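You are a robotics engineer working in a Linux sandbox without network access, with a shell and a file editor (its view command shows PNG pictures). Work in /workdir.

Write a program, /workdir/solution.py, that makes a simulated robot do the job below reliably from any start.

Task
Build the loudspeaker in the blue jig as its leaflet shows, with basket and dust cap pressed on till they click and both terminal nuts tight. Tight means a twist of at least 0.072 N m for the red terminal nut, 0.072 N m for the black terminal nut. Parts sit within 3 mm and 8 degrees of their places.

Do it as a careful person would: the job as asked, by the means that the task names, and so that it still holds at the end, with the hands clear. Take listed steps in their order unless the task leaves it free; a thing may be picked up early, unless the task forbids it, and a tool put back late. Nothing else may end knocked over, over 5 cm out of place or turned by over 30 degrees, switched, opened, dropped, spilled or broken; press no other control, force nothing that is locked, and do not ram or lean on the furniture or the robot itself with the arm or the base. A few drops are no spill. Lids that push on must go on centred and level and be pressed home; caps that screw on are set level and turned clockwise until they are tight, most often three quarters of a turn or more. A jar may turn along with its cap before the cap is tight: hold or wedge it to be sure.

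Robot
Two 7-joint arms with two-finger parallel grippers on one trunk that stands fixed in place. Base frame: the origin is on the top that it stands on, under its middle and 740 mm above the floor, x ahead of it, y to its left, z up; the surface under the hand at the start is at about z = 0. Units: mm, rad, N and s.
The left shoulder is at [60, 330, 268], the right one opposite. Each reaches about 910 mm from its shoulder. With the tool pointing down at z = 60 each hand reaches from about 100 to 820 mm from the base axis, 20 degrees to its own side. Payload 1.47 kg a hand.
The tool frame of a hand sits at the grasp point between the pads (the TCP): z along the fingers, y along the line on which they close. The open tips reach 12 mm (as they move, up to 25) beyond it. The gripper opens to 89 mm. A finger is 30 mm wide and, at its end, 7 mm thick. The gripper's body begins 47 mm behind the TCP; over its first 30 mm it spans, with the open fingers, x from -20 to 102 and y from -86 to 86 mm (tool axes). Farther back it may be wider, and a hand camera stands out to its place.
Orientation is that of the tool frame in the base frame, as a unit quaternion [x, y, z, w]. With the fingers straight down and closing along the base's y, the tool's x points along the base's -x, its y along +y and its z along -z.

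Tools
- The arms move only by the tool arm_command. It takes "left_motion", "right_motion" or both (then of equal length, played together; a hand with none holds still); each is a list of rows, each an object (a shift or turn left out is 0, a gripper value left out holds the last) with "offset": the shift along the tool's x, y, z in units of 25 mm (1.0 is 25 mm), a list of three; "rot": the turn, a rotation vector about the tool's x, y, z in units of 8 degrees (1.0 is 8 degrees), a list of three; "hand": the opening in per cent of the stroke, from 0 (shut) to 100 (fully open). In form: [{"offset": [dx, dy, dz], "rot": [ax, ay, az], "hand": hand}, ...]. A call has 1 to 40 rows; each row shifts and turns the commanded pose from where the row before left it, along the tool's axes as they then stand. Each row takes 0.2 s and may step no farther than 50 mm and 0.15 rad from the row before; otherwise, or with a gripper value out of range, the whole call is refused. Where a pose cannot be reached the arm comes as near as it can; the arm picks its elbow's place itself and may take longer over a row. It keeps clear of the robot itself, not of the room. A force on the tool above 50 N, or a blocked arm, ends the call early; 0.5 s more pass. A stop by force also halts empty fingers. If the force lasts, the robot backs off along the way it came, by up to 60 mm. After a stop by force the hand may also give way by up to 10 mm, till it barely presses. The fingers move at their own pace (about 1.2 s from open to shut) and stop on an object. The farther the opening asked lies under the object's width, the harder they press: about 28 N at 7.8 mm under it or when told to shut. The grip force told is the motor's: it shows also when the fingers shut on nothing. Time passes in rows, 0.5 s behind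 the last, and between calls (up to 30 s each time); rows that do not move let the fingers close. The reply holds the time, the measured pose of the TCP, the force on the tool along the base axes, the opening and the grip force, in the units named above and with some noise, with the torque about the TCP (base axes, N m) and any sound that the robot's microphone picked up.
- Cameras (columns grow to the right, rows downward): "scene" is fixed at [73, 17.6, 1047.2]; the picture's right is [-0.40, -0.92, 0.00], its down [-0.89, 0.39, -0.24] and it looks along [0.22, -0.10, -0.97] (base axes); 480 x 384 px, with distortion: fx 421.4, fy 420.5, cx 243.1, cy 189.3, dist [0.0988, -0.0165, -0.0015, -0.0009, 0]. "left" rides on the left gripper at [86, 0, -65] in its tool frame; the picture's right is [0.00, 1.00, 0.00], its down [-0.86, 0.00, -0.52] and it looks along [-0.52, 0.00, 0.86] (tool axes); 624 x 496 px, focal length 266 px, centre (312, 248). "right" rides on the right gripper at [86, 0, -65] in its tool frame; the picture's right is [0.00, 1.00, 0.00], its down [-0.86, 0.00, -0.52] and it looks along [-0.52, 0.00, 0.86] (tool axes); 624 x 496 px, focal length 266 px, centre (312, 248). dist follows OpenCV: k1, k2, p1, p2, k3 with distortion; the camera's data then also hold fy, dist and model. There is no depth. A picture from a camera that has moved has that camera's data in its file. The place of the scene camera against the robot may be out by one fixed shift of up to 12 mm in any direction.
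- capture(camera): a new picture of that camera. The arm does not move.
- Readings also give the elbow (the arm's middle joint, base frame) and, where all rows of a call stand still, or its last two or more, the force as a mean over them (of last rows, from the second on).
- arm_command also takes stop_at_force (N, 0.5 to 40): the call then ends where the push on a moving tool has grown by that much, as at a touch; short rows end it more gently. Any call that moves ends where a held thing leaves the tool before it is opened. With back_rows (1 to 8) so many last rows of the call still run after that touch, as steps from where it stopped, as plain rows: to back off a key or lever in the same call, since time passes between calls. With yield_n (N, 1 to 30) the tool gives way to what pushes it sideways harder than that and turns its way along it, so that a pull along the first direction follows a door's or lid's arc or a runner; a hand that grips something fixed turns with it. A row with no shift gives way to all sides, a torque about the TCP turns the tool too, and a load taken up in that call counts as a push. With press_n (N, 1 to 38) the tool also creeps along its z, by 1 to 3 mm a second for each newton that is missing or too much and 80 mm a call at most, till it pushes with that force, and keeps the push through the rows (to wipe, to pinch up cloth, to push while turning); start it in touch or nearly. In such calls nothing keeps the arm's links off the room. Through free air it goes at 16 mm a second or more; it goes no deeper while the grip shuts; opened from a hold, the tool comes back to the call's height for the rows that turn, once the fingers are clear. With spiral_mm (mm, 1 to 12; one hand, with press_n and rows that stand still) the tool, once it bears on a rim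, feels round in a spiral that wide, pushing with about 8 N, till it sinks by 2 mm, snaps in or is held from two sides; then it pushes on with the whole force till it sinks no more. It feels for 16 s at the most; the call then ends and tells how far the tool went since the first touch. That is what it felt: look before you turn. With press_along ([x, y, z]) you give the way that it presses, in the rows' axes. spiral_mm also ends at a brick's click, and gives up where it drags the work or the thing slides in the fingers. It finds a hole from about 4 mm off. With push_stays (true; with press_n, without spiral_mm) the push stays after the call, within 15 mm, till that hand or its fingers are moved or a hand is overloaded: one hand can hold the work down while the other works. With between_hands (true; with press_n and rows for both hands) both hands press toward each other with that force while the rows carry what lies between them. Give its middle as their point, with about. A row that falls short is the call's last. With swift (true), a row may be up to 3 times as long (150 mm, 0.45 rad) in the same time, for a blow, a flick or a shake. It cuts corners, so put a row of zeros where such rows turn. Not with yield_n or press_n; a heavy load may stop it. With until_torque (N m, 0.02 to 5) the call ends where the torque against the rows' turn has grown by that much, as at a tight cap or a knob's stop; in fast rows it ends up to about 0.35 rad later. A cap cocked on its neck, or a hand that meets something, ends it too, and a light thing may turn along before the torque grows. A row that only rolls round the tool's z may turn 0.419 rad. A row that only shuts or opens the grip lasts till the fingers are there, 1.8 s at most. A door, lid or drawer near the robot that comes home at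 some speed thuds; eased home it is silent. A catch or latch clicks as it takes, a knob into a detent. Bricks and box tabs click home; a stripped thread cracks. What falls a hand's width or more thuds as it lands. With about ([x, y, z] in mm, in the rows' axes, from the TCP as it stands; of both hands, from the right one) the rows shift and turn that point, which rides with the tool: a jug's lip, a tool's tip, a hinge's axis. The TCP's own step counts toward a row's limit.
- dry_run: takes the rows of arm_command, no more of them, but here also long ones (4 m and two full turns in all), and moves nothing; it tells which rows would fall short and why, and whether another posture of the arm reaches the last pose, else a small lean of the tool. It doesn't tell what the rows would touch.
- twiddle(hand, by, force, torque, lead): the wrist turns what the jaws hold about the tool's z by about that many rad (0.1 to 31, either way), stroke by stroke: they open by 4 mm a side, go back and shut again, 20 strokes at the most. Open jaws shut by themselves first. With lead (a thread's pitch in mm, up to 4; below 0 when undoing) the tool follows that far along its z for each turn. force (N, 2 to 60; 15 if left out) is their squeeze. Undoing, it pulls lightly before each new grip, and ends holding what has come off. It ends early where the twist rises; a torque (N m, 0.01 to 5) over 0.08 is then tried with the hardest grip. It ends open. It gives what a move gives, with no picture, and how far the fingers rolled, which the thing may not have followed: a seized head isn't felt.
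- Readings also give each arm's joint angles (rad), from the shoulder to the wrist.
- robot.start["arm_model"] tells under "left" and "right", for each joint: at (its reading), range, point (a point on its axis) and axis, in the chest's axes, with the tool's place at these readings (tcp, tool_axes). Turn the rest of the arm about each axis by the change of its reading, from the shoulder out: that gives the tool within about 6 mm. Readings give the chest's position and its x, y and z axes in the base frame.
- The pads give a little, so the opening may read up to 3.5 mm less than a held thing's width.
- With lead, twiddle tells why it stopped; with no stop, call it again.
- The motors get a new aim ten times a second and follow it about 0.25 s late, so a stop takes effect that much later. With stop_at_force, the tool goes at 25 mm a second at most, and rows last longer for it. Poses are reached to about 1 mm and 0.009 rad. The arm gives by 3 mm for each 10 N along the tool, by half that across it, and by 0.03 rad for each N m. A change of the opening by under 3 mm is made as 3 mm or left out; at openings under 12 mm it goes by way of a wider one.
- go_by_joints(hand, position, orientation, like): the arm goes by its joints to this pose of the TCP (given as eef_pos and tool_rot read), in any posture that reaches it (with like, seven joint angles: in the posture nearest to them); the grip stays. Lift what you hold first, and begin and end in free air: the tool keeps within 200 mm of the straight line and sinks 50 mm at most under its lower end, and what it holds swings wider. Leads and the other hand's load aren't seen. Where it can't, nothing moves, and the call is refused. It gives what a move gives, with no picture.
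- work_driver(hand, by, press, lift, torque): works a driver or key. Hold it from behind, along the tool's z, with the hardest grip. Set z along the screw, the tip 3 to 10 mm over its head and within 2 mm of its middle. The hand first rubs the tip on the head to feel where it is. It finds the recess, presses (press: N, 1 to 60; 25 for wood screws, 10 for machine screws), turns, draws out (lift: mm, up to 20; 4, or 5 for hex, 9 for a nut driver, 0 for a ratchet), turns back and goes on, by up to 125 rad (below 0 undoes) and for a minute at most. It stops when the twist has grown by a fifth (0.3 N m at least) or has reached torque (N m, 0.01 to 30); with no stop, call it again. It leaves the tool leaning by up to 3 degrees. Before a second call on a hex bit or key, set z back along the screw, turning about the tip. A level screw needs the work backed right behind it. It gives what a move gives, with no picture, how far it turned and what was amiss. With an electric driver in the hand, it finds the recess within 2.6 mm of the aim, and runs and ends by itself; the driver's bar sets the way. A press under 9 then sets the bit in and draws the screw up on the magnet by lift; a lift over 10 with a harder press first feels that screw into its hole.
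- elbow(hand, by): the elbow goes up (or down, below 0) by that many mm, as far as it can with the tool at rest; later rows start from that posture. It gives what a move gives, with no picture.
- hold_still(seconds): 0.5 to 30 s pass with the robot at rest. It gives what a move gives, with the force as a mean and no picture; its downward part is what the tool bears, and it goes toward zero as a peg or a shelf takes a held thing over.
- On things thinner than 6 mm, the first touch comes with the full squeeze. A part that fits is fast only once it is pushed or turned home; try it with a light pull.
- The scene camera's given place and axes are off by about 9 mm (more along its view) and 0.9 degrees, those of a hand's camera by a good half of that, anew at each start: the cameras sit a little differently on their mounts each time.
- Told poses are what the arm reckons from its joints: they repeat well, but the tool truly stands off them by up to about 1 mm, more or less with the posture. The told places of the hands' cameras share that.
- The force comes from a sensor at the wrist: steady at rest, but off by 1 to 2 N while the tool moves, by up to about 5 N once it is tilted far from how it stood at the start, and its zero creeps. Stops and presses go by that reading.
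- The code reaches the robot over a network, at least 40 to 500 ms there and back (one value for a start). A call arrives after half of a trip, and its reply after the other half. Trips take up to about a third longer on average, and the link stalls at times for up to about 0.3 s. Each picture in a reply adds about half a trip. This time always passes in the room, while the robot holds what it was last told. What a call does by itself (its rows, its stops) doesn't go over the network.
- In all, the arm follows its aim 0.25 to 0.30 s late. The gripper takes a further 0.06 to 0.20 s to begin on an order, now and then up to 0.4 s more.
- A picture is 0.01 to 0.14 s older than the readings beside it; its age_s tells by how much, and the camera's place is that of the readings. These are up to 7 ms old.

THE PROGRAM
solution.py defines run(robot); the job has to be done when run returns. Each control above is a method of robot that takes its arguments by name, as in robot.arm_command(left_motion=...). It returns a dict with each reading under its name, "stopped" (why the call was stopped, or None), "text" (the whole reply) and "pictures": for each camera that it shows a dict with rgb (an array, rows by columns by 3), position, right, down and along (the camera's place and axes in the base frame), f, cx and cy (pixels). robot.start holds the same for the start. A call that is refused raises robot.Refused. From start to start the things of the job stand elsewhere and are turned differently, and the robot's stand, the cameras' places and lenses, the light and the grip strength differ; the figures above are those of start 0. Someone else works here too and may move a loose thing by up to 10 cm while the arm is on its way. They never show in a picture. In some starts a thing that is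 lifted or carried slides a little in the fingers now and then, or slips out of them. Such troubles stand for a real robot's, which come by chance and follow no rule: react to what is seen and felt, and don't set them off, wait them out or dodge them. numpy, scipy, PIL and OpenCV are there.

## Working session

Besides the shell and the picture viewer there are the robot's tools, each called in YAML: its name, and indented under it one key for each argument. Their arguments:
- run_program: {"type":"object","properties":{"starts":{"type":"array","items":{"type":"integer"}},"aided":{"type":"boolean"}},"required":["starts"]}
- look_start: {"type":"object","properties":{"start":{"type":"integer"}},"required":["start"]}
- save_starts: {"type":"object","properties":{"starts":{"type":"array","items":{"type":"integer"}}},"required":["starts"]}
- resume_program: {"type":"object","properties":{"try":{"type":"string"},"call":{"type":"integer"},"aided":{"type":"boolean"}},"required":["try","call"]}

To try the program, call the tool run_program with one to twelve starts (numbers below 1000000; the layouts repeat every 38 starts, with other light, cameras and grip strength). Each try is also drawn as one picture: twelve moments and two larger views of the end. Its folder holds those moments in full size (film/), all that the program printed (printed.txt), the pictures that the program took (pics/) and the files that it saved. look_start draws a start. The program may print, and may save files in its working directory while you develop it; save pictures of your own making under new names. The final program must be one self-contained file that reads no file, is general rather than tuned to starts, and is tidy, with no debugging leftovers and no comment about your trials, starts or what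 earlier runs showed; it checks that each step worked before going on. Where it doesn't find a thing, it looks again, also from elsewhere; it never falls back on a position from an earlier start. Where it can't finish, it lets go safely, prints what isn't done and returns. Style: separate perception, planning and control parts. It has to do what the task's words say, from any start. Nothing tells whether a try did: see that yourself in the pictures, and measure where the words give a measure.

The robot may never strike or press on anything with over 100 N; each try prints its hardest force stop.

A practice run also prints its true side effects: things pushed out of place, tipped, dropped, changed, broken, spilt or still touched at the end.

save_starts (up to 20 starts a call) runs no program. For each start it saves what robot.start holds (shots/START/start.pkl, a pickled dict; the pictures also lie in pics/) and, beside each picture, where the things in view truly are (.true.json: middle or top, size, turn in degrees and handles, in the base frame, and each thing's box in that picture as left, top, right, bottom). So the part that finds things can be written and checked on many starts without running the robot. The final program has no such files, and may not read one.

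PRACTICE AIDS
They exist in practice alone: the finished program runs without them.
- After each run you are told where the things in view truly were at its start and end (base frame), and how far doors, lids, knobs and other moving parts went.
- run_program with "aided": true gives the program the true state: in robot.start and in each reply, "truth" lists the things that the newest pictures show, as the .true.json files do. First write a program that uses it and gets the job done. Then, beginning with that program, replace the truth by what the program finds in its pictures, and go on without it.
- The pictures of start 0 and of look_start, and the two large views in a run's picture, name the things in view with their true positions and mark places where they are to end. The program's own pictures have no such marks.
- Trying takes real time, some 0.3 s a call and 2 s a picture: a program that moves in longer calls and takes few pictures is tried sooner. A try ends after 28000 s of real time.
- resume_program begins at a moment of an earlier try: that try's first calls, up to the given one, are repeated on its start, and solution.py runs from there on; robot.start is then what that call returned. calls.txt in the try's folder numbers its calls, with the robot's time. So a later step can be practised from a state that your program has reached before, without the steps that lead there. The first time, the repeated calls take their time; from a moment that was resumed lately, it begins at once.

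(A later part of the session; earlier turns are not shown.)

```bash
cd /workdir && wc -l src/*.py && cat src/k_*.py
```

```text
   115 src/a_geometry.py
   297 src/b_models.py
   281 src/c_vision.py
   252 src/d_finding.py
   144 src/e_scene.py
   301 src/f_planning.py
   323 src/g_grasps.py
   148 src/h_arm.py
   126 src/i_looking.py
   229 src/j_handling.py
   274 src/k_task.py
  2490 total
# ======================================================================================
# Control: the job
# ======================================================================================

ATTEMPTS = 12
HARDEST_PRESS = 42.0
TIGHT = 0.13
NUT_PITCH = 0.8


class Builder(Handler):
    """Builds the loudspeaker with the right hand."""

    def __init__(self, robot):
        super().__init__(robot)
        self.done = set()

    def inspect(self, step, heights):
        """Checks that a part sits on its seat, at one of some heights above it. Measures it and the basket anew."""
        scene, thing = self.scene, self.scene.built[step]
        views = [self.look()]
        for _ in range(3):
            views += self.look_at(thing, [view.eye for view in views])
            for basket in [part for part in scene.built.values() if part.shape is BASKET and part is not thing]:
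                fitted, support = refine(basket, views, scene.around(basket), 3, 1, 1)
                basket.pose = levelled(fitted, basket.place[2]) if support > GOOD_MATCH else basket.pose
                print('  basket', step_between(scene.jig.pose, fitted.pose).round(1), round(support, 2))  # DEV
            for seat in [shift(z=height) @ seat_of(scene, step) for height in heights]:
                guess = Thing(step.shape, seat)
                fitted, support = refine(guess, views, scene.around(thing), 3, 2, 2, (5, 3, 2, 1.5, 1.5))
                print('  built', thing.shape, step_between(seat, fitted.pose).round(1), round(support, 2), sits(fitted, seat))  # DEV
                NOTE('built', fitted, views, scene.around(thing))  # DEV
                if support > (FAINT_MATCH if step.shape is DUST_CAP else GOOD_MATCH) and sits(fitted, seat):
                    thing.pose = levelled(fitted, fitted.place[2] if step.shape in NUTS.values() else seat[2, 3])
                    return True
        return False

    def confirm(self, step, heights, fast=False):
        """Makes sure that a part sits on its seat. If it does not, it counts as loose again, unless it is fast."""
        if not self.inspect(step, heights) and not fast:
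            self.done.discard(step)
            self.lose(self.scene.built.pop(step))
            raise Trouble(f'the {step.shape} does not sit right')

    def fit(self, step):
        """Brings a part to its seat, unless it has fallen into it."""
        scene, seat = self.scene, shift(z=step.proud) @ seat_of(self.scene, step)
        goal = Thing(step.shape, seat)
        in_the_way = [thing for thing in scene.overhanging(goal, seat[2, 3] - 4) if thing.shape is not step.shape]
        self.clear_away(in_the_way, [goal])
        thing, self.arm.heard = self.search(step.shape), ''
        if sits(thing, shift(z=step.rest) @ seat_of(scene, step)):
            scene.loose.remove(thing)
        else:
            self.place(thing, step, seat)
        scene.built[step] = goal

    def place(self, thing, step, seat):
        """Puts a part on its seat. If its grip does not suit or it has slid, it is set down and taken anew."""
        seats = [shift(z=1.5) @ seat @ spin for spin in (ALL_ROUND if step.shape.round else ALL_ROUND[:1])]
        lower = self.insert if step.central or step.shape is GASKET else self.slip_on

        def ways_for(load, least=0.3):
            return placings(self.planner, load, seats, self.arm.posture, least)

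        for limit in (0.9, 1.0, 1.1, 1.2, 1.4, 1.6):
            if self.take(thing, ways_for):
                way = self.head_for(ways_for(self.scene.load, -0.5), f'fit the {step.shape}')
                if not self.load_has_slid(limit):
                    self.arm.heard = ''
                    lower(step, shift(z=-1.5) @ way.pose)
                    self.release(way)
                    return
                print(f'The {step.shape} has slid in the fingers.')
            self.set_aside()
            thing = self.search(step.shape)
        raise Trouble(f'no grip suits the {step.shape}')

    def insert(self, step, pose):
        """Lowers the hand to a pose. If the part catches on an edge, feels round for the way in.

        A part that clicks is on its seat even if the hand stands too high.
        """
        arm, end = self.arm, shift(z=-1.5 if step.central else 0.2) @ pose
        arm.glide(shift(z=step.mouth + 5) @ pose, stop_at_force=TOUCH)
        for _ in range(2):
            arm.line(shift(z=arm.aim[2, 3] - end[2, 3] + 2) @ end)
            arm.line(end, 1.5, stop_at_force=TOUCH if step.central else 3)
            print('  seat', step_between(pose, arm.pose).round(1), arm.reading('contact_force'), bool(arm.reply['stopped']))  # DEV
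            self.feel_load()
            if arm.pose[2, 3] - pose[2, 3] < 1.4 or clicked(arm.heard):
                return
        if step.central:
            arm.play([{}] * 2, press_n=6, spiral_mm=4)
            print('  spiral', step_between(pose, arm.pose).round(1), arm.reading('contact_force'))  # DEV
        if arm.pose[2, 3] - pose[2, 3] > 2.5 and not clicked(arm.heard):
            raise Trouble(f'the {step.shape} does not go in')

    def slip_on(self, step, pose):
        """Lowers the held part over its stud, trying spots round about while it stands on the stud's tip.

        The work tips under a light push, so depth proves nothing. Eased back, a part that is on stops bearing on the
        work while it is still below the tip; or it draws the work up with it.
        """
        arm, mouth = self.arm, shift(z=step.mouth - step.proud) @ pose
        arm.glide(shift(z=7) @ mouth, stop_at_force=TOUCH)
        zero = arm.bearing()
        for side in (0 * UP, 0 * UP, *1.2 * toward(np.arange(0.0, 360, 60))):
            arm.line(shift(*side[:2], 3) @ mouth)
            arm.line(shift(*side[:2], -5.5) @ mouth, 1.5, stop_at_force=TOUCH)
            print('  stud', step_between(mouth, arm.pose).round(1)[:3], arm.reading('contact_force'), zero, bool(arm.reply['stopped']))  # DEV
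            self.feel_load()
            while arm.aim[2, 3] < mouth[2, 3] + 2:
                arm.line(shift(z=1.5) @ arm.aim)
                if arm.bearing() - zero < (0.45 if arm.aim[2, 3] < mouth[2, 3] - 2 else -1.2):
                    print('  on', step_between(mouth, arm.pose).round(1)[:3], arm.reading('contact_force'))  # DEV
                    arm.line(shift(*side) @ pose, 1.5, stop_at_force=TOUCH)
                    return
                print('  eased', step_between(mouth, arm.pose).round(1)[:3], arm.reading('contact_force'))  # DEV
        raise Trouble(f'the {step.shape} does not go on its stud')

    def press_home(self, thing):
        """Presses on a part with the fingertips, straight down and ever harder, until it clicks.

        The load spreads open fingers a little. The opening asked follows that, or they would jerk back.
        """
        arm, (opening, height) = self.arm, PRESS_SPOTS[thing.shape]
        yaws = heading(thing.place - self.planner.chain.shoulder) + np.array([0, 25, -25, 180])
        arm.set_opening(opening)
        ways = reaches_down(self.planner, thing.place + (height + 4) * UP, yaws, opening, arm.posture, [thing])
        pose = shift(z=self.overreach) @ self.head_for(ways, f'press on the {thing.shape}').pose
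        arm.glide(pose, stop_at_force=TOUCH)
        zero = arm.reading('contact_force')
        arm.line(shift(z=-5) @ arm.aim, 0.25)
        for _ in range(25):
            force = arm.reading('contact_force') - zero
            print('  press', step_between(pose, arm.pose).round(1)[:3], force.round(1), arm.opening, arm.heard)  # DEV
            if clicked(arm.heard) or force[2] > HARDEST_PRESS:
                break
            sideways = 0.7 * (pose - arm.pose)[:3, 3] + 0.1 * force
            arm.line(shift(*sideways[:2], -1.5) @ arm.aim, 0.5, opening and arm.opening)
        arm.line(pose, 3, opening and (opening + arm.opening) / 2)
        arm.rise(30)
        if not clicked(arm.heard):
            raise Trouble(f'the {thing.shape} did not click')

    def screw_down(self, step):
        """Runs a nut down its stud stroke by stroke, and tightens it."""
        arm, nut, grip = self.arm, self.scene.built[step], GRIPS[step.shape][0]
        seat = seat_of(self.scene, step)[:3, 3]
        tips = np.r_[(seat + nut.place)[:2] / 2, seat[2] + grip.height]
        ways = reaches_down(self.planner, tips, range(0, 360, 15), grip.width + 7, arm.posture, [nut], 1.0)
        arm.set_opening(grip.width + 7)
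        way = self.head_for(sorted(ways, key=lambda way: way.posture[6]), f'turn the {nut.shape}')
        sweep = min(270.0, np.degrees(self.planner.chain.high[6] - way.posture[6]) - 5)
        stroke = [{'rot': [0, 0, sweep / 30 / 8], 'offset': [0, 0, 1.0 / 30 / 25]}] * 30
        snug = False
        for count in range(20):
            arm.glide(shift(z=max(nut.place[2] - seat[2], 0) / 2 + self.overreach) @ way.pose, stop_at_force=TOUCH)
            arm.set_opening(0)
            self.feel_nut(nut)
            tight = snug and self.tighten()
            snug = not snug and arm.play(stroke, until_torque=0.06, **({'press_n': 3} if count % 10 == 0 else {}))
            print('  stroke', round(sweep), step_between(way.pose, arm.pose).round(1), arm.reading('contact_force'), arm.reading('torque')[2], bool(snug), arm.heard)  # DEV
            self.feel_nut(nut)
            nut.pose = shift(z=-NUT_PITCH * sweep / 360) @ nut.pose
            arm.set_opening(grip.width + 4.5)
            arm.rise(14)
            if tight:
                return
            arm.set_opening(way.opening)
            arm.swing(way.hover, way.posture)
        raise Trouble(f'the {nut.shape} does not get tight')

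    def feel_nut(self, nut):
        """Checks that the fingers hold a nut. If they do not, lets go and checks that the work is still in the jig."""
        arm, width = self.arm, GRIPS[nut.shape][0].width
        if abs(arm.opening - width) > 3:
            arm.set_opening(FULL_OPENING if arm.opening > width else width)
            arm.rise(30)
            if not self.inspect(BASKET_STEP, [0]):
                self.done.discard(BASKET_STEP)
                raise Mishap('the work no longer sits in the jig')
            raise Trouble(f'the fingers missed the {nut.shape}')

    def tighten(self):
        """Turns the held nut on in small steps, until the wrist at rest feels that it is tight. Tells if it is."""
        arm = self.arm
        twists = [arm.reading('torque')[2]]
        while len(twists) < 24 and min(twists[-2:]) < TIGHT:
            arm.line(arm.aim @ turn(z=3))
            twists.append(arm.reading('torque')[2])
        print('  twists', np.array(twists))  # DEV
        return min(twists[-2:]) >= TIGHT

    def do(self, step):
        """Carries out a step, or what is left of it."""
        print('  ---', step.shape, self.arm.reply['t'], self.robot.n)  # DEV
        if step not in self.scene.built:
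            self.fit(step)
            self.confirm(step, [0 if clicked(self.arm.heard) else step.rest], fast=clicked(self.arm.heard))
        elif step.shape is not BASKET:
            self.confirm(step, {step.rest, step.rest / 2, 0})
        if step.shape in PRESS_SPOTS:
            self.press_home(self.scene.built[step])
        elif step.shape in NUTS.values():
            self.screw_down(step)
        if not step.rest or self.inspect(step, [0]):
            self.done.add(step)

    def check_over(self):
        """Looks at the finished work, and fits anew any gasket segment that has moved since it was laid."""
        for step in [step for step in STEPS[:-1] if step.shape is GASKET]:
            self.persist(self.do, step)
        if not self.inspect(BASKET_STEP, [0]):
            self.done.discard(BASKET_STEP)

    def persist(self, action, *arguments):
        """Tries an action several times, and puts things in order between the tries."""
        for attempt in range(ATTEMPTS):
            try:
                if attempt:
                    self.empty_hand()
                if self.lost:
                    self.find_lost()
                return action(*arguments)
            except (Trouble, ValueError, IndexError, cv2.error) as trouble:
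                print(f'Trouble: {trouble}.')
                if not isinstance(trouble, Trouble): print(_tb.format_exc())  # DEV
                if 'was not found' in str(trouble) and attempt > 3: break  # DEV
        raise Mishap('too many tries failed')

    def empty_hand(self):
        """Sets down what the hand still holds, or notes that it has dropped it, and lifts the hand."""
        arm, scene = self.arm, self.scene
        if self.holds():
            arm.back_out()
            self.set_aside()
            return
        if scene.load:
            self.lose(Thing(scene.load.shape, arm.pose @ scene.load.pose))
        elif arm.reading('finger_force') > 5:
            arm.set_opening(arm.opening + 5)
        scene.load = None
        arm.back_out()

    def withdraw(self):
        self.empty_hand()
        self.arm.travel(tool_pose(self.scene.jig.place * [0, 1, 0] + [340, 0, 260], 0))


def clicked(sounds):
    return bool(re.search('snap|click', sounds))


def run(robot):
    builder = Builder(robot)
    try:
        builder.park_left_arm()
        builder.explore()
        builder.persist(builder.feel_table)
        print('  prepared', builder.scene.missing(), round(builder.overreach, 1), builder.arm.bias.round(1), step_between(CAMERA_MOUNT, builder.camera.mount).round(1))  # DEV
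        for step in STEPS:
            builder.persist(builder.do, step)
        builder.check_over()
    except (Trouble, Mishap) as trouble:
        print(f'Giving up: {trouble}.')
    try:
        if builder.scene.jig:
            builder.persist(builder.withdraw)
    except Mishap:
        print('The hand could not be taken clear.')
    not_done = [step.shape.name for step in STEPS if step not in builder.done]
    print('Not done: ' + ', '.join(not_done) if not_done else 'The loudspeaker is built.')
```

```bash
cd /workdir && ls; ls runs 2>/dev/null | tail -30; cat pr; cat lg; cat dev/tail.py; cat dev/x1.py
```

```text
__pycache__
dev
lg
mk.sh
pics
pr
runs
shots
solution.py
src
start0
v
031_start87
031_start90
031_start91
031_start92
034_start100
034_start101
034_start83
034_start92
034_start93
034_start94
034_start96
034_start97
034_start98
034_start99
035_start19
036_start19
037_start57
038_start100
038_start102
038_start103
038_start104
038_start105
038_start106
038_start107
038_start83
038_start92
038_start98
039_start104
040_start104
041_start104
#!/bin/sh
grep '^#' /workdir/runs/$1*/log.txt | sed -E 's/^# +//; s/ +/ /g; s/\[ /[/g; s/-0\. /0 /g; s/([0-9])\. /\1 /g; s/ \]/]/g; s/-0\.\]/0]/g; s/ 0 0 0\]/]/g' | cut -c1-${2:-170}
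#!/bin/sh
# lg RUN FROM TO : compact call log
sed -E "s/\"right joints allow[^\"]*\",? ?//; s/'right_motion': //; s/'hand': 'right', //; s/'like': \[[^]]*\]//; s/'rot': \[-?0.0, -?0.0, -?0.0\]//; s/; the commanded pose[^'\"]*//; s/ \(right hand\)//; s/the force on the tool changed by as much as was asked/force/; s/arm_command/ac/; s/go_by_joints/gj/; s/\[[-0-9., ]*\] (\[[^0-9-].*|\[\])$/\1/; s/'offset': //; s/'head pan[^']*',? ?//; s/, /,/g" /workdir/runs/$1*/log.txt | awk -v a=${2:-0} -v b=${3:-99999} '$1+0>0{n=$1} n>=a&&n<=b' | grep -v -e ' capture ' -e 'ac {(1,{})}' | cut -c1-${4:-220}


# ---- development wrapper
import pickle as _pk, time as _time, traceback as _tb
np.set_printoptions(suppress=True, linewidth=200)
_S=[];_N=[];_B=[]
def NOTE(tag,thing,views,others=()): _N.append((tag,thing.shape.name,thing.pose.copy(),[v.index for v in views],views[0].camera.mount.copy() if views else None,[(o.shape.name,o.pose.copy()) for o in others]))
_vi=Arm.view_in
def _view_in(self,reply):
    v=_vi(self,reply);p=dict(reply['pictures'][self.side],w=self.opening,tag='',truth=reply.get('truth'),call=self.robot.n);p['rgb']=cv2.imencode('.png',v.rgb)[1];v.index=len(_S);_S.append(p);return v
Arm.view_in=_view_in
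_bi=Builder.__init__
def _init(self,robot): _bi(self,robot);_B.append(self)
Builder.__init__=_init
def _state(b):
    T=lambda t:t and (t.shape.name,t.pose.copy());s=b.scene
    return dict(wall=s.wall,jig=T(s.jig),leaflet=T(s.leaflet),loose=[T(t) for t in s.loose],built=[T(s.built.get(k)) for k in STEPS],load=T(b.scene.load),mount=b.camera.mount,hue=b.camera.table_hue,bias=b.arm.bias,over=b.overreach,q=b.arm.posture)
def restore(b,st):
    SH={s.name:s for s in STOCK+[JIG,LEAFLET]};T=lambda t:t and Thing(SH[t[0]],t[1]);s=b.scene
    s.wall,s.jig,s.leaflet,s.loose,s.built=st['wall'],T(st['jig']),T(st['leaflet']),[T(t) for t in st['loose']],{k:T(t) for k,t in zip(STEPS,st['built']) if t}
    b.scene.load=st['load'] and Load(SH[st['load'][0]],st['load'][1],GRIPS[SH[st['load'][0]]][0].width);b.camera.mount=st['mount'];b.camera.table_hue=st['hue'];b.arm.bias=st['bias'];b.overreach=st['over']
class _Spy:
    def __init__(s,r): s.r=r;s.start=r.start;s.Refused=r.Refused;s.n=0;s.f=open('log.txt','w');s.states={}
    def __getattr__(s,name):
        def call(**k):
            if _B: s.states[s.n]=_state(_B[-1])
            a={x:(y if not x.endswith('motion') else (len(y),{p:np.round(q,3).tolist() for p,q in y[0].items()})) for x,y in k.items() if x not in('orientation',)}
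            a={x:(np.round(y,2).tolist() if x in('position','like') else y) for x,y in a.items()}
            try: r=getattr(s.r,name)(**k)
            except s.Refused as e: print('REFUSED',name,a,e,file=s.f,flush=True);print('  REFUSED',name,e);raise
            s.n+=1;extra=[l for l in r['text'].split('\n') if not re.match(r'(left_|right_|chest|t:|picture)',l)]
            print(s.n,name,a,'->',*[r.get(x) for x in('t','right_eef_pos','right_contact_force','right_torque','right_width','right_finger_force','right_joint angles')],extra,file=s.f,flush=True) if name!='capture' else print(s.n,'capture',len(_S),file=s.f)
            return r
        return call
_run=run;_print=print
def run(robot):
    global print
    spy=_Spy(robot)
    def print(*a,file=None,**k):
        if file is None:
            _print('#',*a,file=spy.f,flush=True)
            if str(a[0]).startswith('  '): return
        _print(*a,file=file,**k)
    try: (globals().get('experiment') or _run)(spy)
    finally:
        _pk.dump(dict(shots=_S,notes=_N,states=spy.states),open('rec.pkl','wb'));_print('cpu',round(_time.process_time()))
def resume(robot,run,n=None):
    b=Builder.__new__(Builder);R=_pk.load(open(f'/workdir/runs/{run}/rec.pkl','rb'))
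    if 'right' not in robot.start.get('pictures',{}) or 'arm_model' not in robot.start:
        print('  start keys',list(robot.start));s0=_pk.load(open(f"/workdir/shots/{int(run.split('start')[1].split('_')[0])%38}/start.pkl",'rb'));robot.start={**s0,**robot.start,'pictures':{'right':R['shots'][0]}}
    b.__init__(robot);restore(b,R['states'][n or max(R['states'])]);b.arm.aim=b.arm.pose;return b
```

```bash
cd /workdir && cat src/h_*.py src/j_*.py
```

```text
# ======================================================================================
# Control: the arm
# ======================================================================================

TOUCH = 5.0


class Trouble(Exception):
    """A step did not go as planned."""


class NoWay(Trouble):
    """The arm cannot get to a pose."""


class Mishap(Exception):
    """Something went wrong that another try will not mend."""


class Arm:
    """One arm and its camera. Its poses are given as the camera's pictures reckon them.

    `aim` is the pose last asked for, and `entry` is where the hand's last journey through free air ended.
    """

    def __init__(self, robot, side, scene):
        self.robot, self.side, self.reply = robot, side, robot.start
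        self.planner = Planner(Chain(robot.start, side), scene)
        self.camera = Camera(robot.start['pictures'][side])
        self.bias, self.heard = np.zeros(3), ''
        self.aim = self.entry = self.pose

    def reading(self, name):
        return np.array(self.reply[f'{self.side}_{name}'], float)

    @property
    def pose(self):
        pose = shift(*self.reading('eef_pos') + self.bias)
        pose[:3, :3] = Rotation.from_quat(self.reading('tool_rot')).as_matrix()
        return pose

    @property
    def posture(self):
        return self.reading('joint angles')

    @property
    def opening(self):
        return float(self.reading('width'))

    @property
    def hand(self):
        return Hand(self.opening, self.planner.scene.load)

    def view_in(self, reply):
        return View(reply['pictures'][self.side], self.camera, self.opening, self.reading('eef_pos'))

    def look(self):
        """Takes a picture once the arm has come to rest."""
        self.play([{}], self.aim)
        view = self.view_in(self.robot.capture(camera=self.side))
        change = (view.tool - self.pose)[:3, 3]
        self.bias, self.aim = self.bias + change, shift(*change) @ self.aim
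        return view

    def bearing(self):
        """The upward force on the hand at rest."""
        self.play([{}] * 4, self.aim)
        return self.reading('contact_force')[2]

    def order(self, control, aim, **arguments):
        """Calls a control that leads to an aim (None if it is not known). Gives the reason if it was stopped."""
        try:
            self.reply = control(**arguments)
        except self.robot.Refused as refusal:
            raise NoWay(f'a move was refused: {refusal}') from None
        self.heard += str(self.reply.get('heard', ''))
        self.aim = self.pose if aim is None or self.reply['stopped'] else aim
        return self.reply['stopped']

    def play(self, rows, aim=None, **options):
        return self.order(self.robot.arm_command, aim, **{f'{self.side}_motion': rows}, **options)

    def line(self, pose, stride=30.0, opening=None, **options):
        """Goes straight to a pose. Gives the reason if it was stopped."""
        start, step = self.aim, step_between(self.aim, pose)
        count = min(int(max(length(step[:3]) / stride, length(step[3:]) / 7)) + 1, 40)
        axes = [nudged(start, step * row / count)[:3, :3] for row in range(count)]
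        rows = [{'offset': (step[:3] @ turned / count / 25).tolist(), 'rot': (step[3:] @ turned / count / 8).tolist()}
                for turned in axes]
        if opening:
            rows[0]['hand'] = 100 * opening / FULL_OPENING
        stopped = self.play(rows, pose, **options)
        if stopped and "on the row's line" in stopped:
            way = unit(step[:3])
            self.aim = shift(*way * (way @ (self.pose - pose)[:3, 3])) @ pose
        return stopped

    def glide(self, pose, stride=30.0, **options):
        """Goes straight to a pose, where nothing should be in the way."""
        for _ in range(2):
            stopped = self.line(pose, stride, **options)
            if stopped and (self.planner.scene.load or 'left the tool' not in stopped):
                raise Trouble(stopped.split(';')[0])
            if length((self.pose - pose)[:3, 3]) < 3:
                return
            self.aim = self.pose
        raise Trouble('the hand fell short')

    def rise(self, least=0.0):
        """Lifts the hand, with what it holds, clear of whatever lies on the table."""
        self.glide(hover_over(self.aim, self.hand, UP, least), 15)

    def back_out(self):
        """Takes the hand back the way that it came in."""
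        self.glide(shift(*(self.entry - self.aim)[:3, 3]) @ self.aim, 15)
        self.rise()

    def set_opening(self, opening):
        return self.play([{'hand': float(np.clip(100 * opening / FULL_OPENING, 0, 100))}], self.aim)

    def swing(self, pose, posture):
        stopped = self.order(self.robot.go_by_joints, pose, hand=self.side, position=(pose[:3, 3] - self.bias).tolist(),
                             orientation=Rotation.from_matrix(pose[:3, :3]).as_quat().tolist(), like=posture.tolist())
        self.entry = self.aim
        if stopped:
            raise Trouble(stopped.split(';')[0])

    def travel(self, pose, posture=None):
        """Goes to a pose in free air, around whatever is in the way."""
        if posture is None:
            postures, found = self.planner.postures([[pose]])
            if not found[0]:
                raise NoWay('a pose is out of reach')
            posture = postures[0, 0]
        stop = None
        for attempt in range(3):
            route = self.planner.route(self.posture, posture, self.hand, barred=stop)
            if not route:
                break
            with contextlib.suppress(NoWay):
                for stop in route:
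                    self.swing(pose if stop is route[-1] else self.planner.chain.tools(stop[None])[0], stop)
                return
            if attempt == 1:
                self.glide(self.planner.sidestep(self.posture, self.hand) @ self.aim)
        raise NoWay('there is no clear way for the arm')


# ======================================================================================
# Control: handling loose parts
# ======================================================================================


class Handler(Observer):
    """Picks parts up and sets them down.

    `overreach` is how much farther the fingertips reach than modelled, and `failed` are the grasps that went wrong.
    """

    def __init__(self, robot):
        super().__init__(robot)
        self.overreach, self.failed = 0.0, []

    def feel_table(self):
        """Touches the table, to learn how far the fingertips reach as the camera reckons it."""
        arm, spots = self.arm, free_spots(self.scene, MAGNET, self.scene.jig.place)
        ways = (way for spot in spots for way in reaches_down(self.planner, spot, range(0, 360, 30), 20, arm.posture))
        arm.set_opening(20)
        way = self.head_for(ways, 'touch the table')
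        arm.glide(shift(z=7) @ way.pose, stop_at_force=TOUCH)
        if not arm.line(shift(z=-7) @ way.pose, 1.0, stop_at_force=4):
            raise Trouble('the table was not felt')
        self.overreach = arm.pose[2, 3] - way.pose[2, 3]
        arm.glide(way.hover)

    def search(self, shape):
        """Gives a loose part, after looking again from elsewhere while one like it is missing."""
        scene = self.scene
        for look_again in (self.look_all_over, self.look_under_cone, self.look_round_jig, self.look_all_over):
            if shape in scene.missing():
                look_again(shape)
        known = [thing for thing in scene.loose if thing.shape is shape]
        if not known:
            raise Trouble(f'the {shape} was not found')
        return max(known, key=lambda thing: thing.place[2] > 20)

    def look_all_over(self, shape):
        area = self.scene.area(self.scene.jig.place, 1000)
        self.survey(area, 8)
        self.take_stock(area, shape)

    def look_under_cone(self, shape):
        for cone in [thing for thing in self.scene.loose if thing.shape is CONE]:
            area = self.scene.area(cone.middle, 120)
            self.clear_away([cone], [Thing(CONE, cone.pose)])
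            self.survey(area, 3)
            self.take_stock(area, shape)

    def look_round_jig(self, shape):
        jig = self.scene.jig
        self.look_from(low_viewpoints(self.planner, self.camera, jig, self.arm.hand))
        self.take_stock(self.scene.area(jig.place, 160), shape)

    def clear_away(self, things, waiting):
        """Moves some things away from others, which wait for their turn."""
        for thing in things:
            print(f'Moving the {thing.shape} out of the way.')
            self.take(thing, waiting=waiting)
            self.set_aside([other.middle for other in waiting])

    def open_ways(self, ways):
        """Yields the ways that are unlike those that have failed, and that the arm has a route to."""
        cut_off = []
        for way in ways:
            if (all(length(step_between(way.pose, pose)) > 22 for pose in self.failed)
                    and all(length((way.posture - posture) * JOINT_COSTS) > 0.7 for posture in cut_off)):
                if self.planner.route(self.arm.posture, way.posture, Hand(way.opening, self.scene.load)):
                    yield way
                else:
                    cut_off.append(way.posture)

    def head_for(self, ways, purpose):
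        """Goes to the start of the first of some ways that the arm gets to. Gives that way."""
        for way in itertools.islice(self.open_ways(ways), 6):
            try:
                self.arm.travel(way.hover, way.posture)
                return way
            except NoWay:
                self.failed.append(way.pose)
        self.failed = []
        raise Trouble(f'there is no way to {purpose}')

    def free(self, thing, waiting):
        """Makes a thing fit to be taken, by moving its neighbours or by drawing it into the open. Gives the thing."""
        planner, scene, start = self.planner, self.scene, self.arm.posture
        for attempt in range(6):
            movable = [other for other in scene.loose if other.shape in GRIPS and other not in (thing, *waiting)]
            in_the_way = [other for other in scene.overhanging(thing, thing.highest) if other in movable]
            if not in_the_way:
                grasp = next(self.open_ways(grasps(planner, thing, start)), None)
                will_do = grasp and (grasp.easy or attempt > 3)
                drag = None if will_do else next(self.open_ways(drags(planner, thing, start)), None)
                if drag:
                    thing = self.drag(thing, drag)
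                    continue
                if grasp:
                    return thing
                in_the_way = (blockers(planner, self.open_ways(grasps(planner, thing, start, movable)), movable)
                              or blockers(planner, drags(planner, thing, start, movable), movable))
            if not in_the_way:
                break
            self.clear_away(in_the_way, [*waiting, thing])
        self.failed = []
        scene.loose.sort(key=lambda other: other is thing)
        views = self.look_at(thing)
        self.locate(thing, views + self.look_at(thing, [view.eye for view in views]))
        raise Trouble(f'there is no way to take the {thing.shape}')

    def approach(self, thing, way):
        """Goes to the start of a way to a thing and measures the thing. Gives the pose that the way now leads to."""
        arm, hold = self.arm, inverse(way.pose) @ thing.pose
        arm.set_opening(way.opening)
        views = self.look_at(thing, [carry(way.hover, self.camera.mount[:3, 3])])
        self.failed.append(way.pose)
        arm.travel(way.hover, way.posture)
        self.failed.pop()
        self.locate(thing, views + [self.look()])
        return thing.pose @ inverse(hold) @ shift(z=-self.overreach)

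    def drag(self, thing, way):
        """Draws a thing over the table with the fingertips. Gives it as it is found afterwards."""
        arm, pull = self.arm, shift(*(way.path[-1] - way.hover)[:3, 3])
        pose = self.approach(thing, way)
        if length(step_between(way.pose, pose)[3:]) > 4:
            return thing
        print(f'Drawing the {thing.shape} into the open.')
        self.failed.append(way.pose)
        self.lose(thing)
        arm.glide(shift(z=6) @ pose, stop_at_force=TOUCH)
        if arm.line(shift(z=-3) @ pose, 0.5, stop_at_force=3):
            arm.line(shift(z=-1) @ arm.aim)
        print('  drag', pull[:2, 3].round(), pose[:3, 1:3].T.round(1).tolist(), step_between(pose, arm.pose).round(1), arm.reading('contact_force'))  # DEV
        arm.line(pull @ arm.aim, 4, stop_at_force=12)
        print('  drag', step_between(pose, arm.pose).round(1), arm.reading('contact_force'), arm.reply['stopped'])  # DEV
        arm.line(shift(z=5) @ arm.aim)
        arm.glide(shift(*(way.hover - way.pose)[:3, 3]) @ arm.aim, 15)
        self.find_lost()
        self.search(thing.shape)
        alike = [other for other in self.scene.loose if other.shape is thing.shape]
        return min(alike, key=lambda other: apart(other.pose, pull @ thing.pose))

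    def choose_grasp(self, thing, suits):
        """The best grasp of a thing, if possible one that suits; and whether it does."""
        options = self.open_ways(grasps(self.planner, thing, self.arm.posture))
        best = next(options)
        for grasp in itertools.takewhile(lambda grasp: suits and grasp.square, itertools.chain([best], options)):
            if suits(Load(thing.shape, inverse(grasp.pose) @ thing.pose, grasp.width)):
                return grasp, True
        return best, False

    def take(self, thing, suits=None, waiting=()):
        """Picks up a loose thing, if it can in a way that suits. Tells whether it does."""
        arm, scene = self.arm, self.scene
        for _ in range(3):
            thing = self.free(thing, waiting)
            grasp, suited = self.choose_grasp(thing, suits)
            pose = self.approach(thing, grasp)
            if length(step_between(grasp.pose, pose)[3:]) < 4:
                break
        else:
            raise Trouble(f'it is not clear how the {thing.shape} lies')
        self.failed.append(pose)
        self.lose(thing)
        arm.glide(pose, stop_at_force=TOUCH)
        arm.set_opening(0)
        scene.load = Load(thing.shape, inverse(arm.pose) @ thing.pose, grasp.width)
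        scene.load.pose[1, 3] = carry(inverse(pose), thing.place)[1]
        print('  down', thing.shape, 'lean', grasp.lean, grasp.width, arm.opening, suited, step_between(pose, arm.pose).round(1))  # DEV
        self.feel_load()
        self.measure_grip()
        self.failed.pop()
        arm.glide(hover_over(shift(*(grasp.hover - grasp.pose)[:3, 3]) @ pose, arm.hand, UP, 0), 15)
        self.feel_load()
        return suited

    def holds(self):
        return self.scene.load and abs(self.arm.opening + 1 - self.scene.load.width) < 4.5

    def feel_load(self):
        if not self.holds():
            raise Trouble(f'the fingers do not hold the {self.scene.load.shape}')

    def measure_grip(self):
        """Measures how the closing fingers have moved the part, while it still lies where it did."""
        load, view = self.scene.load, self.arm.look()
        held = Thing(load.shape, view.tool @ load.pose)
        fitted, support = refine(held, [view], self.scene.around(held), 4, 0.05)
        print('  grip', step_between(load.pose, inverse(view.tool) @ fitted.pose).round(1), round(support, 2))  # DEV
        NOTE('grip', held, [view], self.scene.around(held))  # DEV
        if support > 0.7 and (load.shape is GASKET or length(fitted.skin() - held.skin()).max() > 1.4):
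            load.pose = inverse(view.tool) @ fitted.pose

    def load_has_slid(self, limit=1.1):
        """Checks how the held part sits in the fingers."""
        load, view = self.scene.load, self.arm.look()
        self.feel_load()
        fitted, slide = sliding(Thing(load.shape, view.tool @ load.pose), view)
        print('  load', self.arm.opening, step_between(load.pose, inverse(view.tool) @ fitted.pose).round(1), round(slide, 1))  # DEV
        NOTE('load', Thing(load.shape, view.tool @ load.pose), [view])  # DEV
        if slide > limit:
            load.pose = inverse(view.tool) @ fitted.pose
        return slide > limit

    def release(self, way):
        """Lets go of the load and lifts the hand."""
        self.arm.set_opening(way.opening)
        self.views, self.lost, self.scene.load = [], None, None
        self.arm.rise(way.hover[2, 3] - self.arm.aim[2, 3])

    def set_aside(self, shunned=()):
        """Sets the held part down where it is easy to take, away from some places."""
        arm, scene, load = self.arm, self.scene, self.scene.load
        spots = list(itertools.islice(free_spots(scene, load.shape, arm.pose[:3, 3], shunned), 10))
        way = self.head_for(settings_down(self.planner, load, spots, arm.posture), f'put the {load.shape} down')
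        doubt = 5.0 if self.load_has_slid() else 1.5
        thing = Thing(load.shape, way.pose @ load.pose)
        if not arm.line(shift(z=doubt + 3.5) @ way.pose, stop_at_force=TOUCH):
            arm.line(shift(z=-doubt) @ way.pose, 1.0, stop_at_force=3)
        print('  aside', way.pose[:3, 3].round(), round(tilt_of(thing.pose)), step_between(way.pose, arm.pose).round(1))  # DEV
        self.feel_load()
        self.release(way)
        scene.loose.insert(0, thing)
        if tilt_of(thing.pose) > 1:
            self.lose(thing)
            self.find_lost()
```

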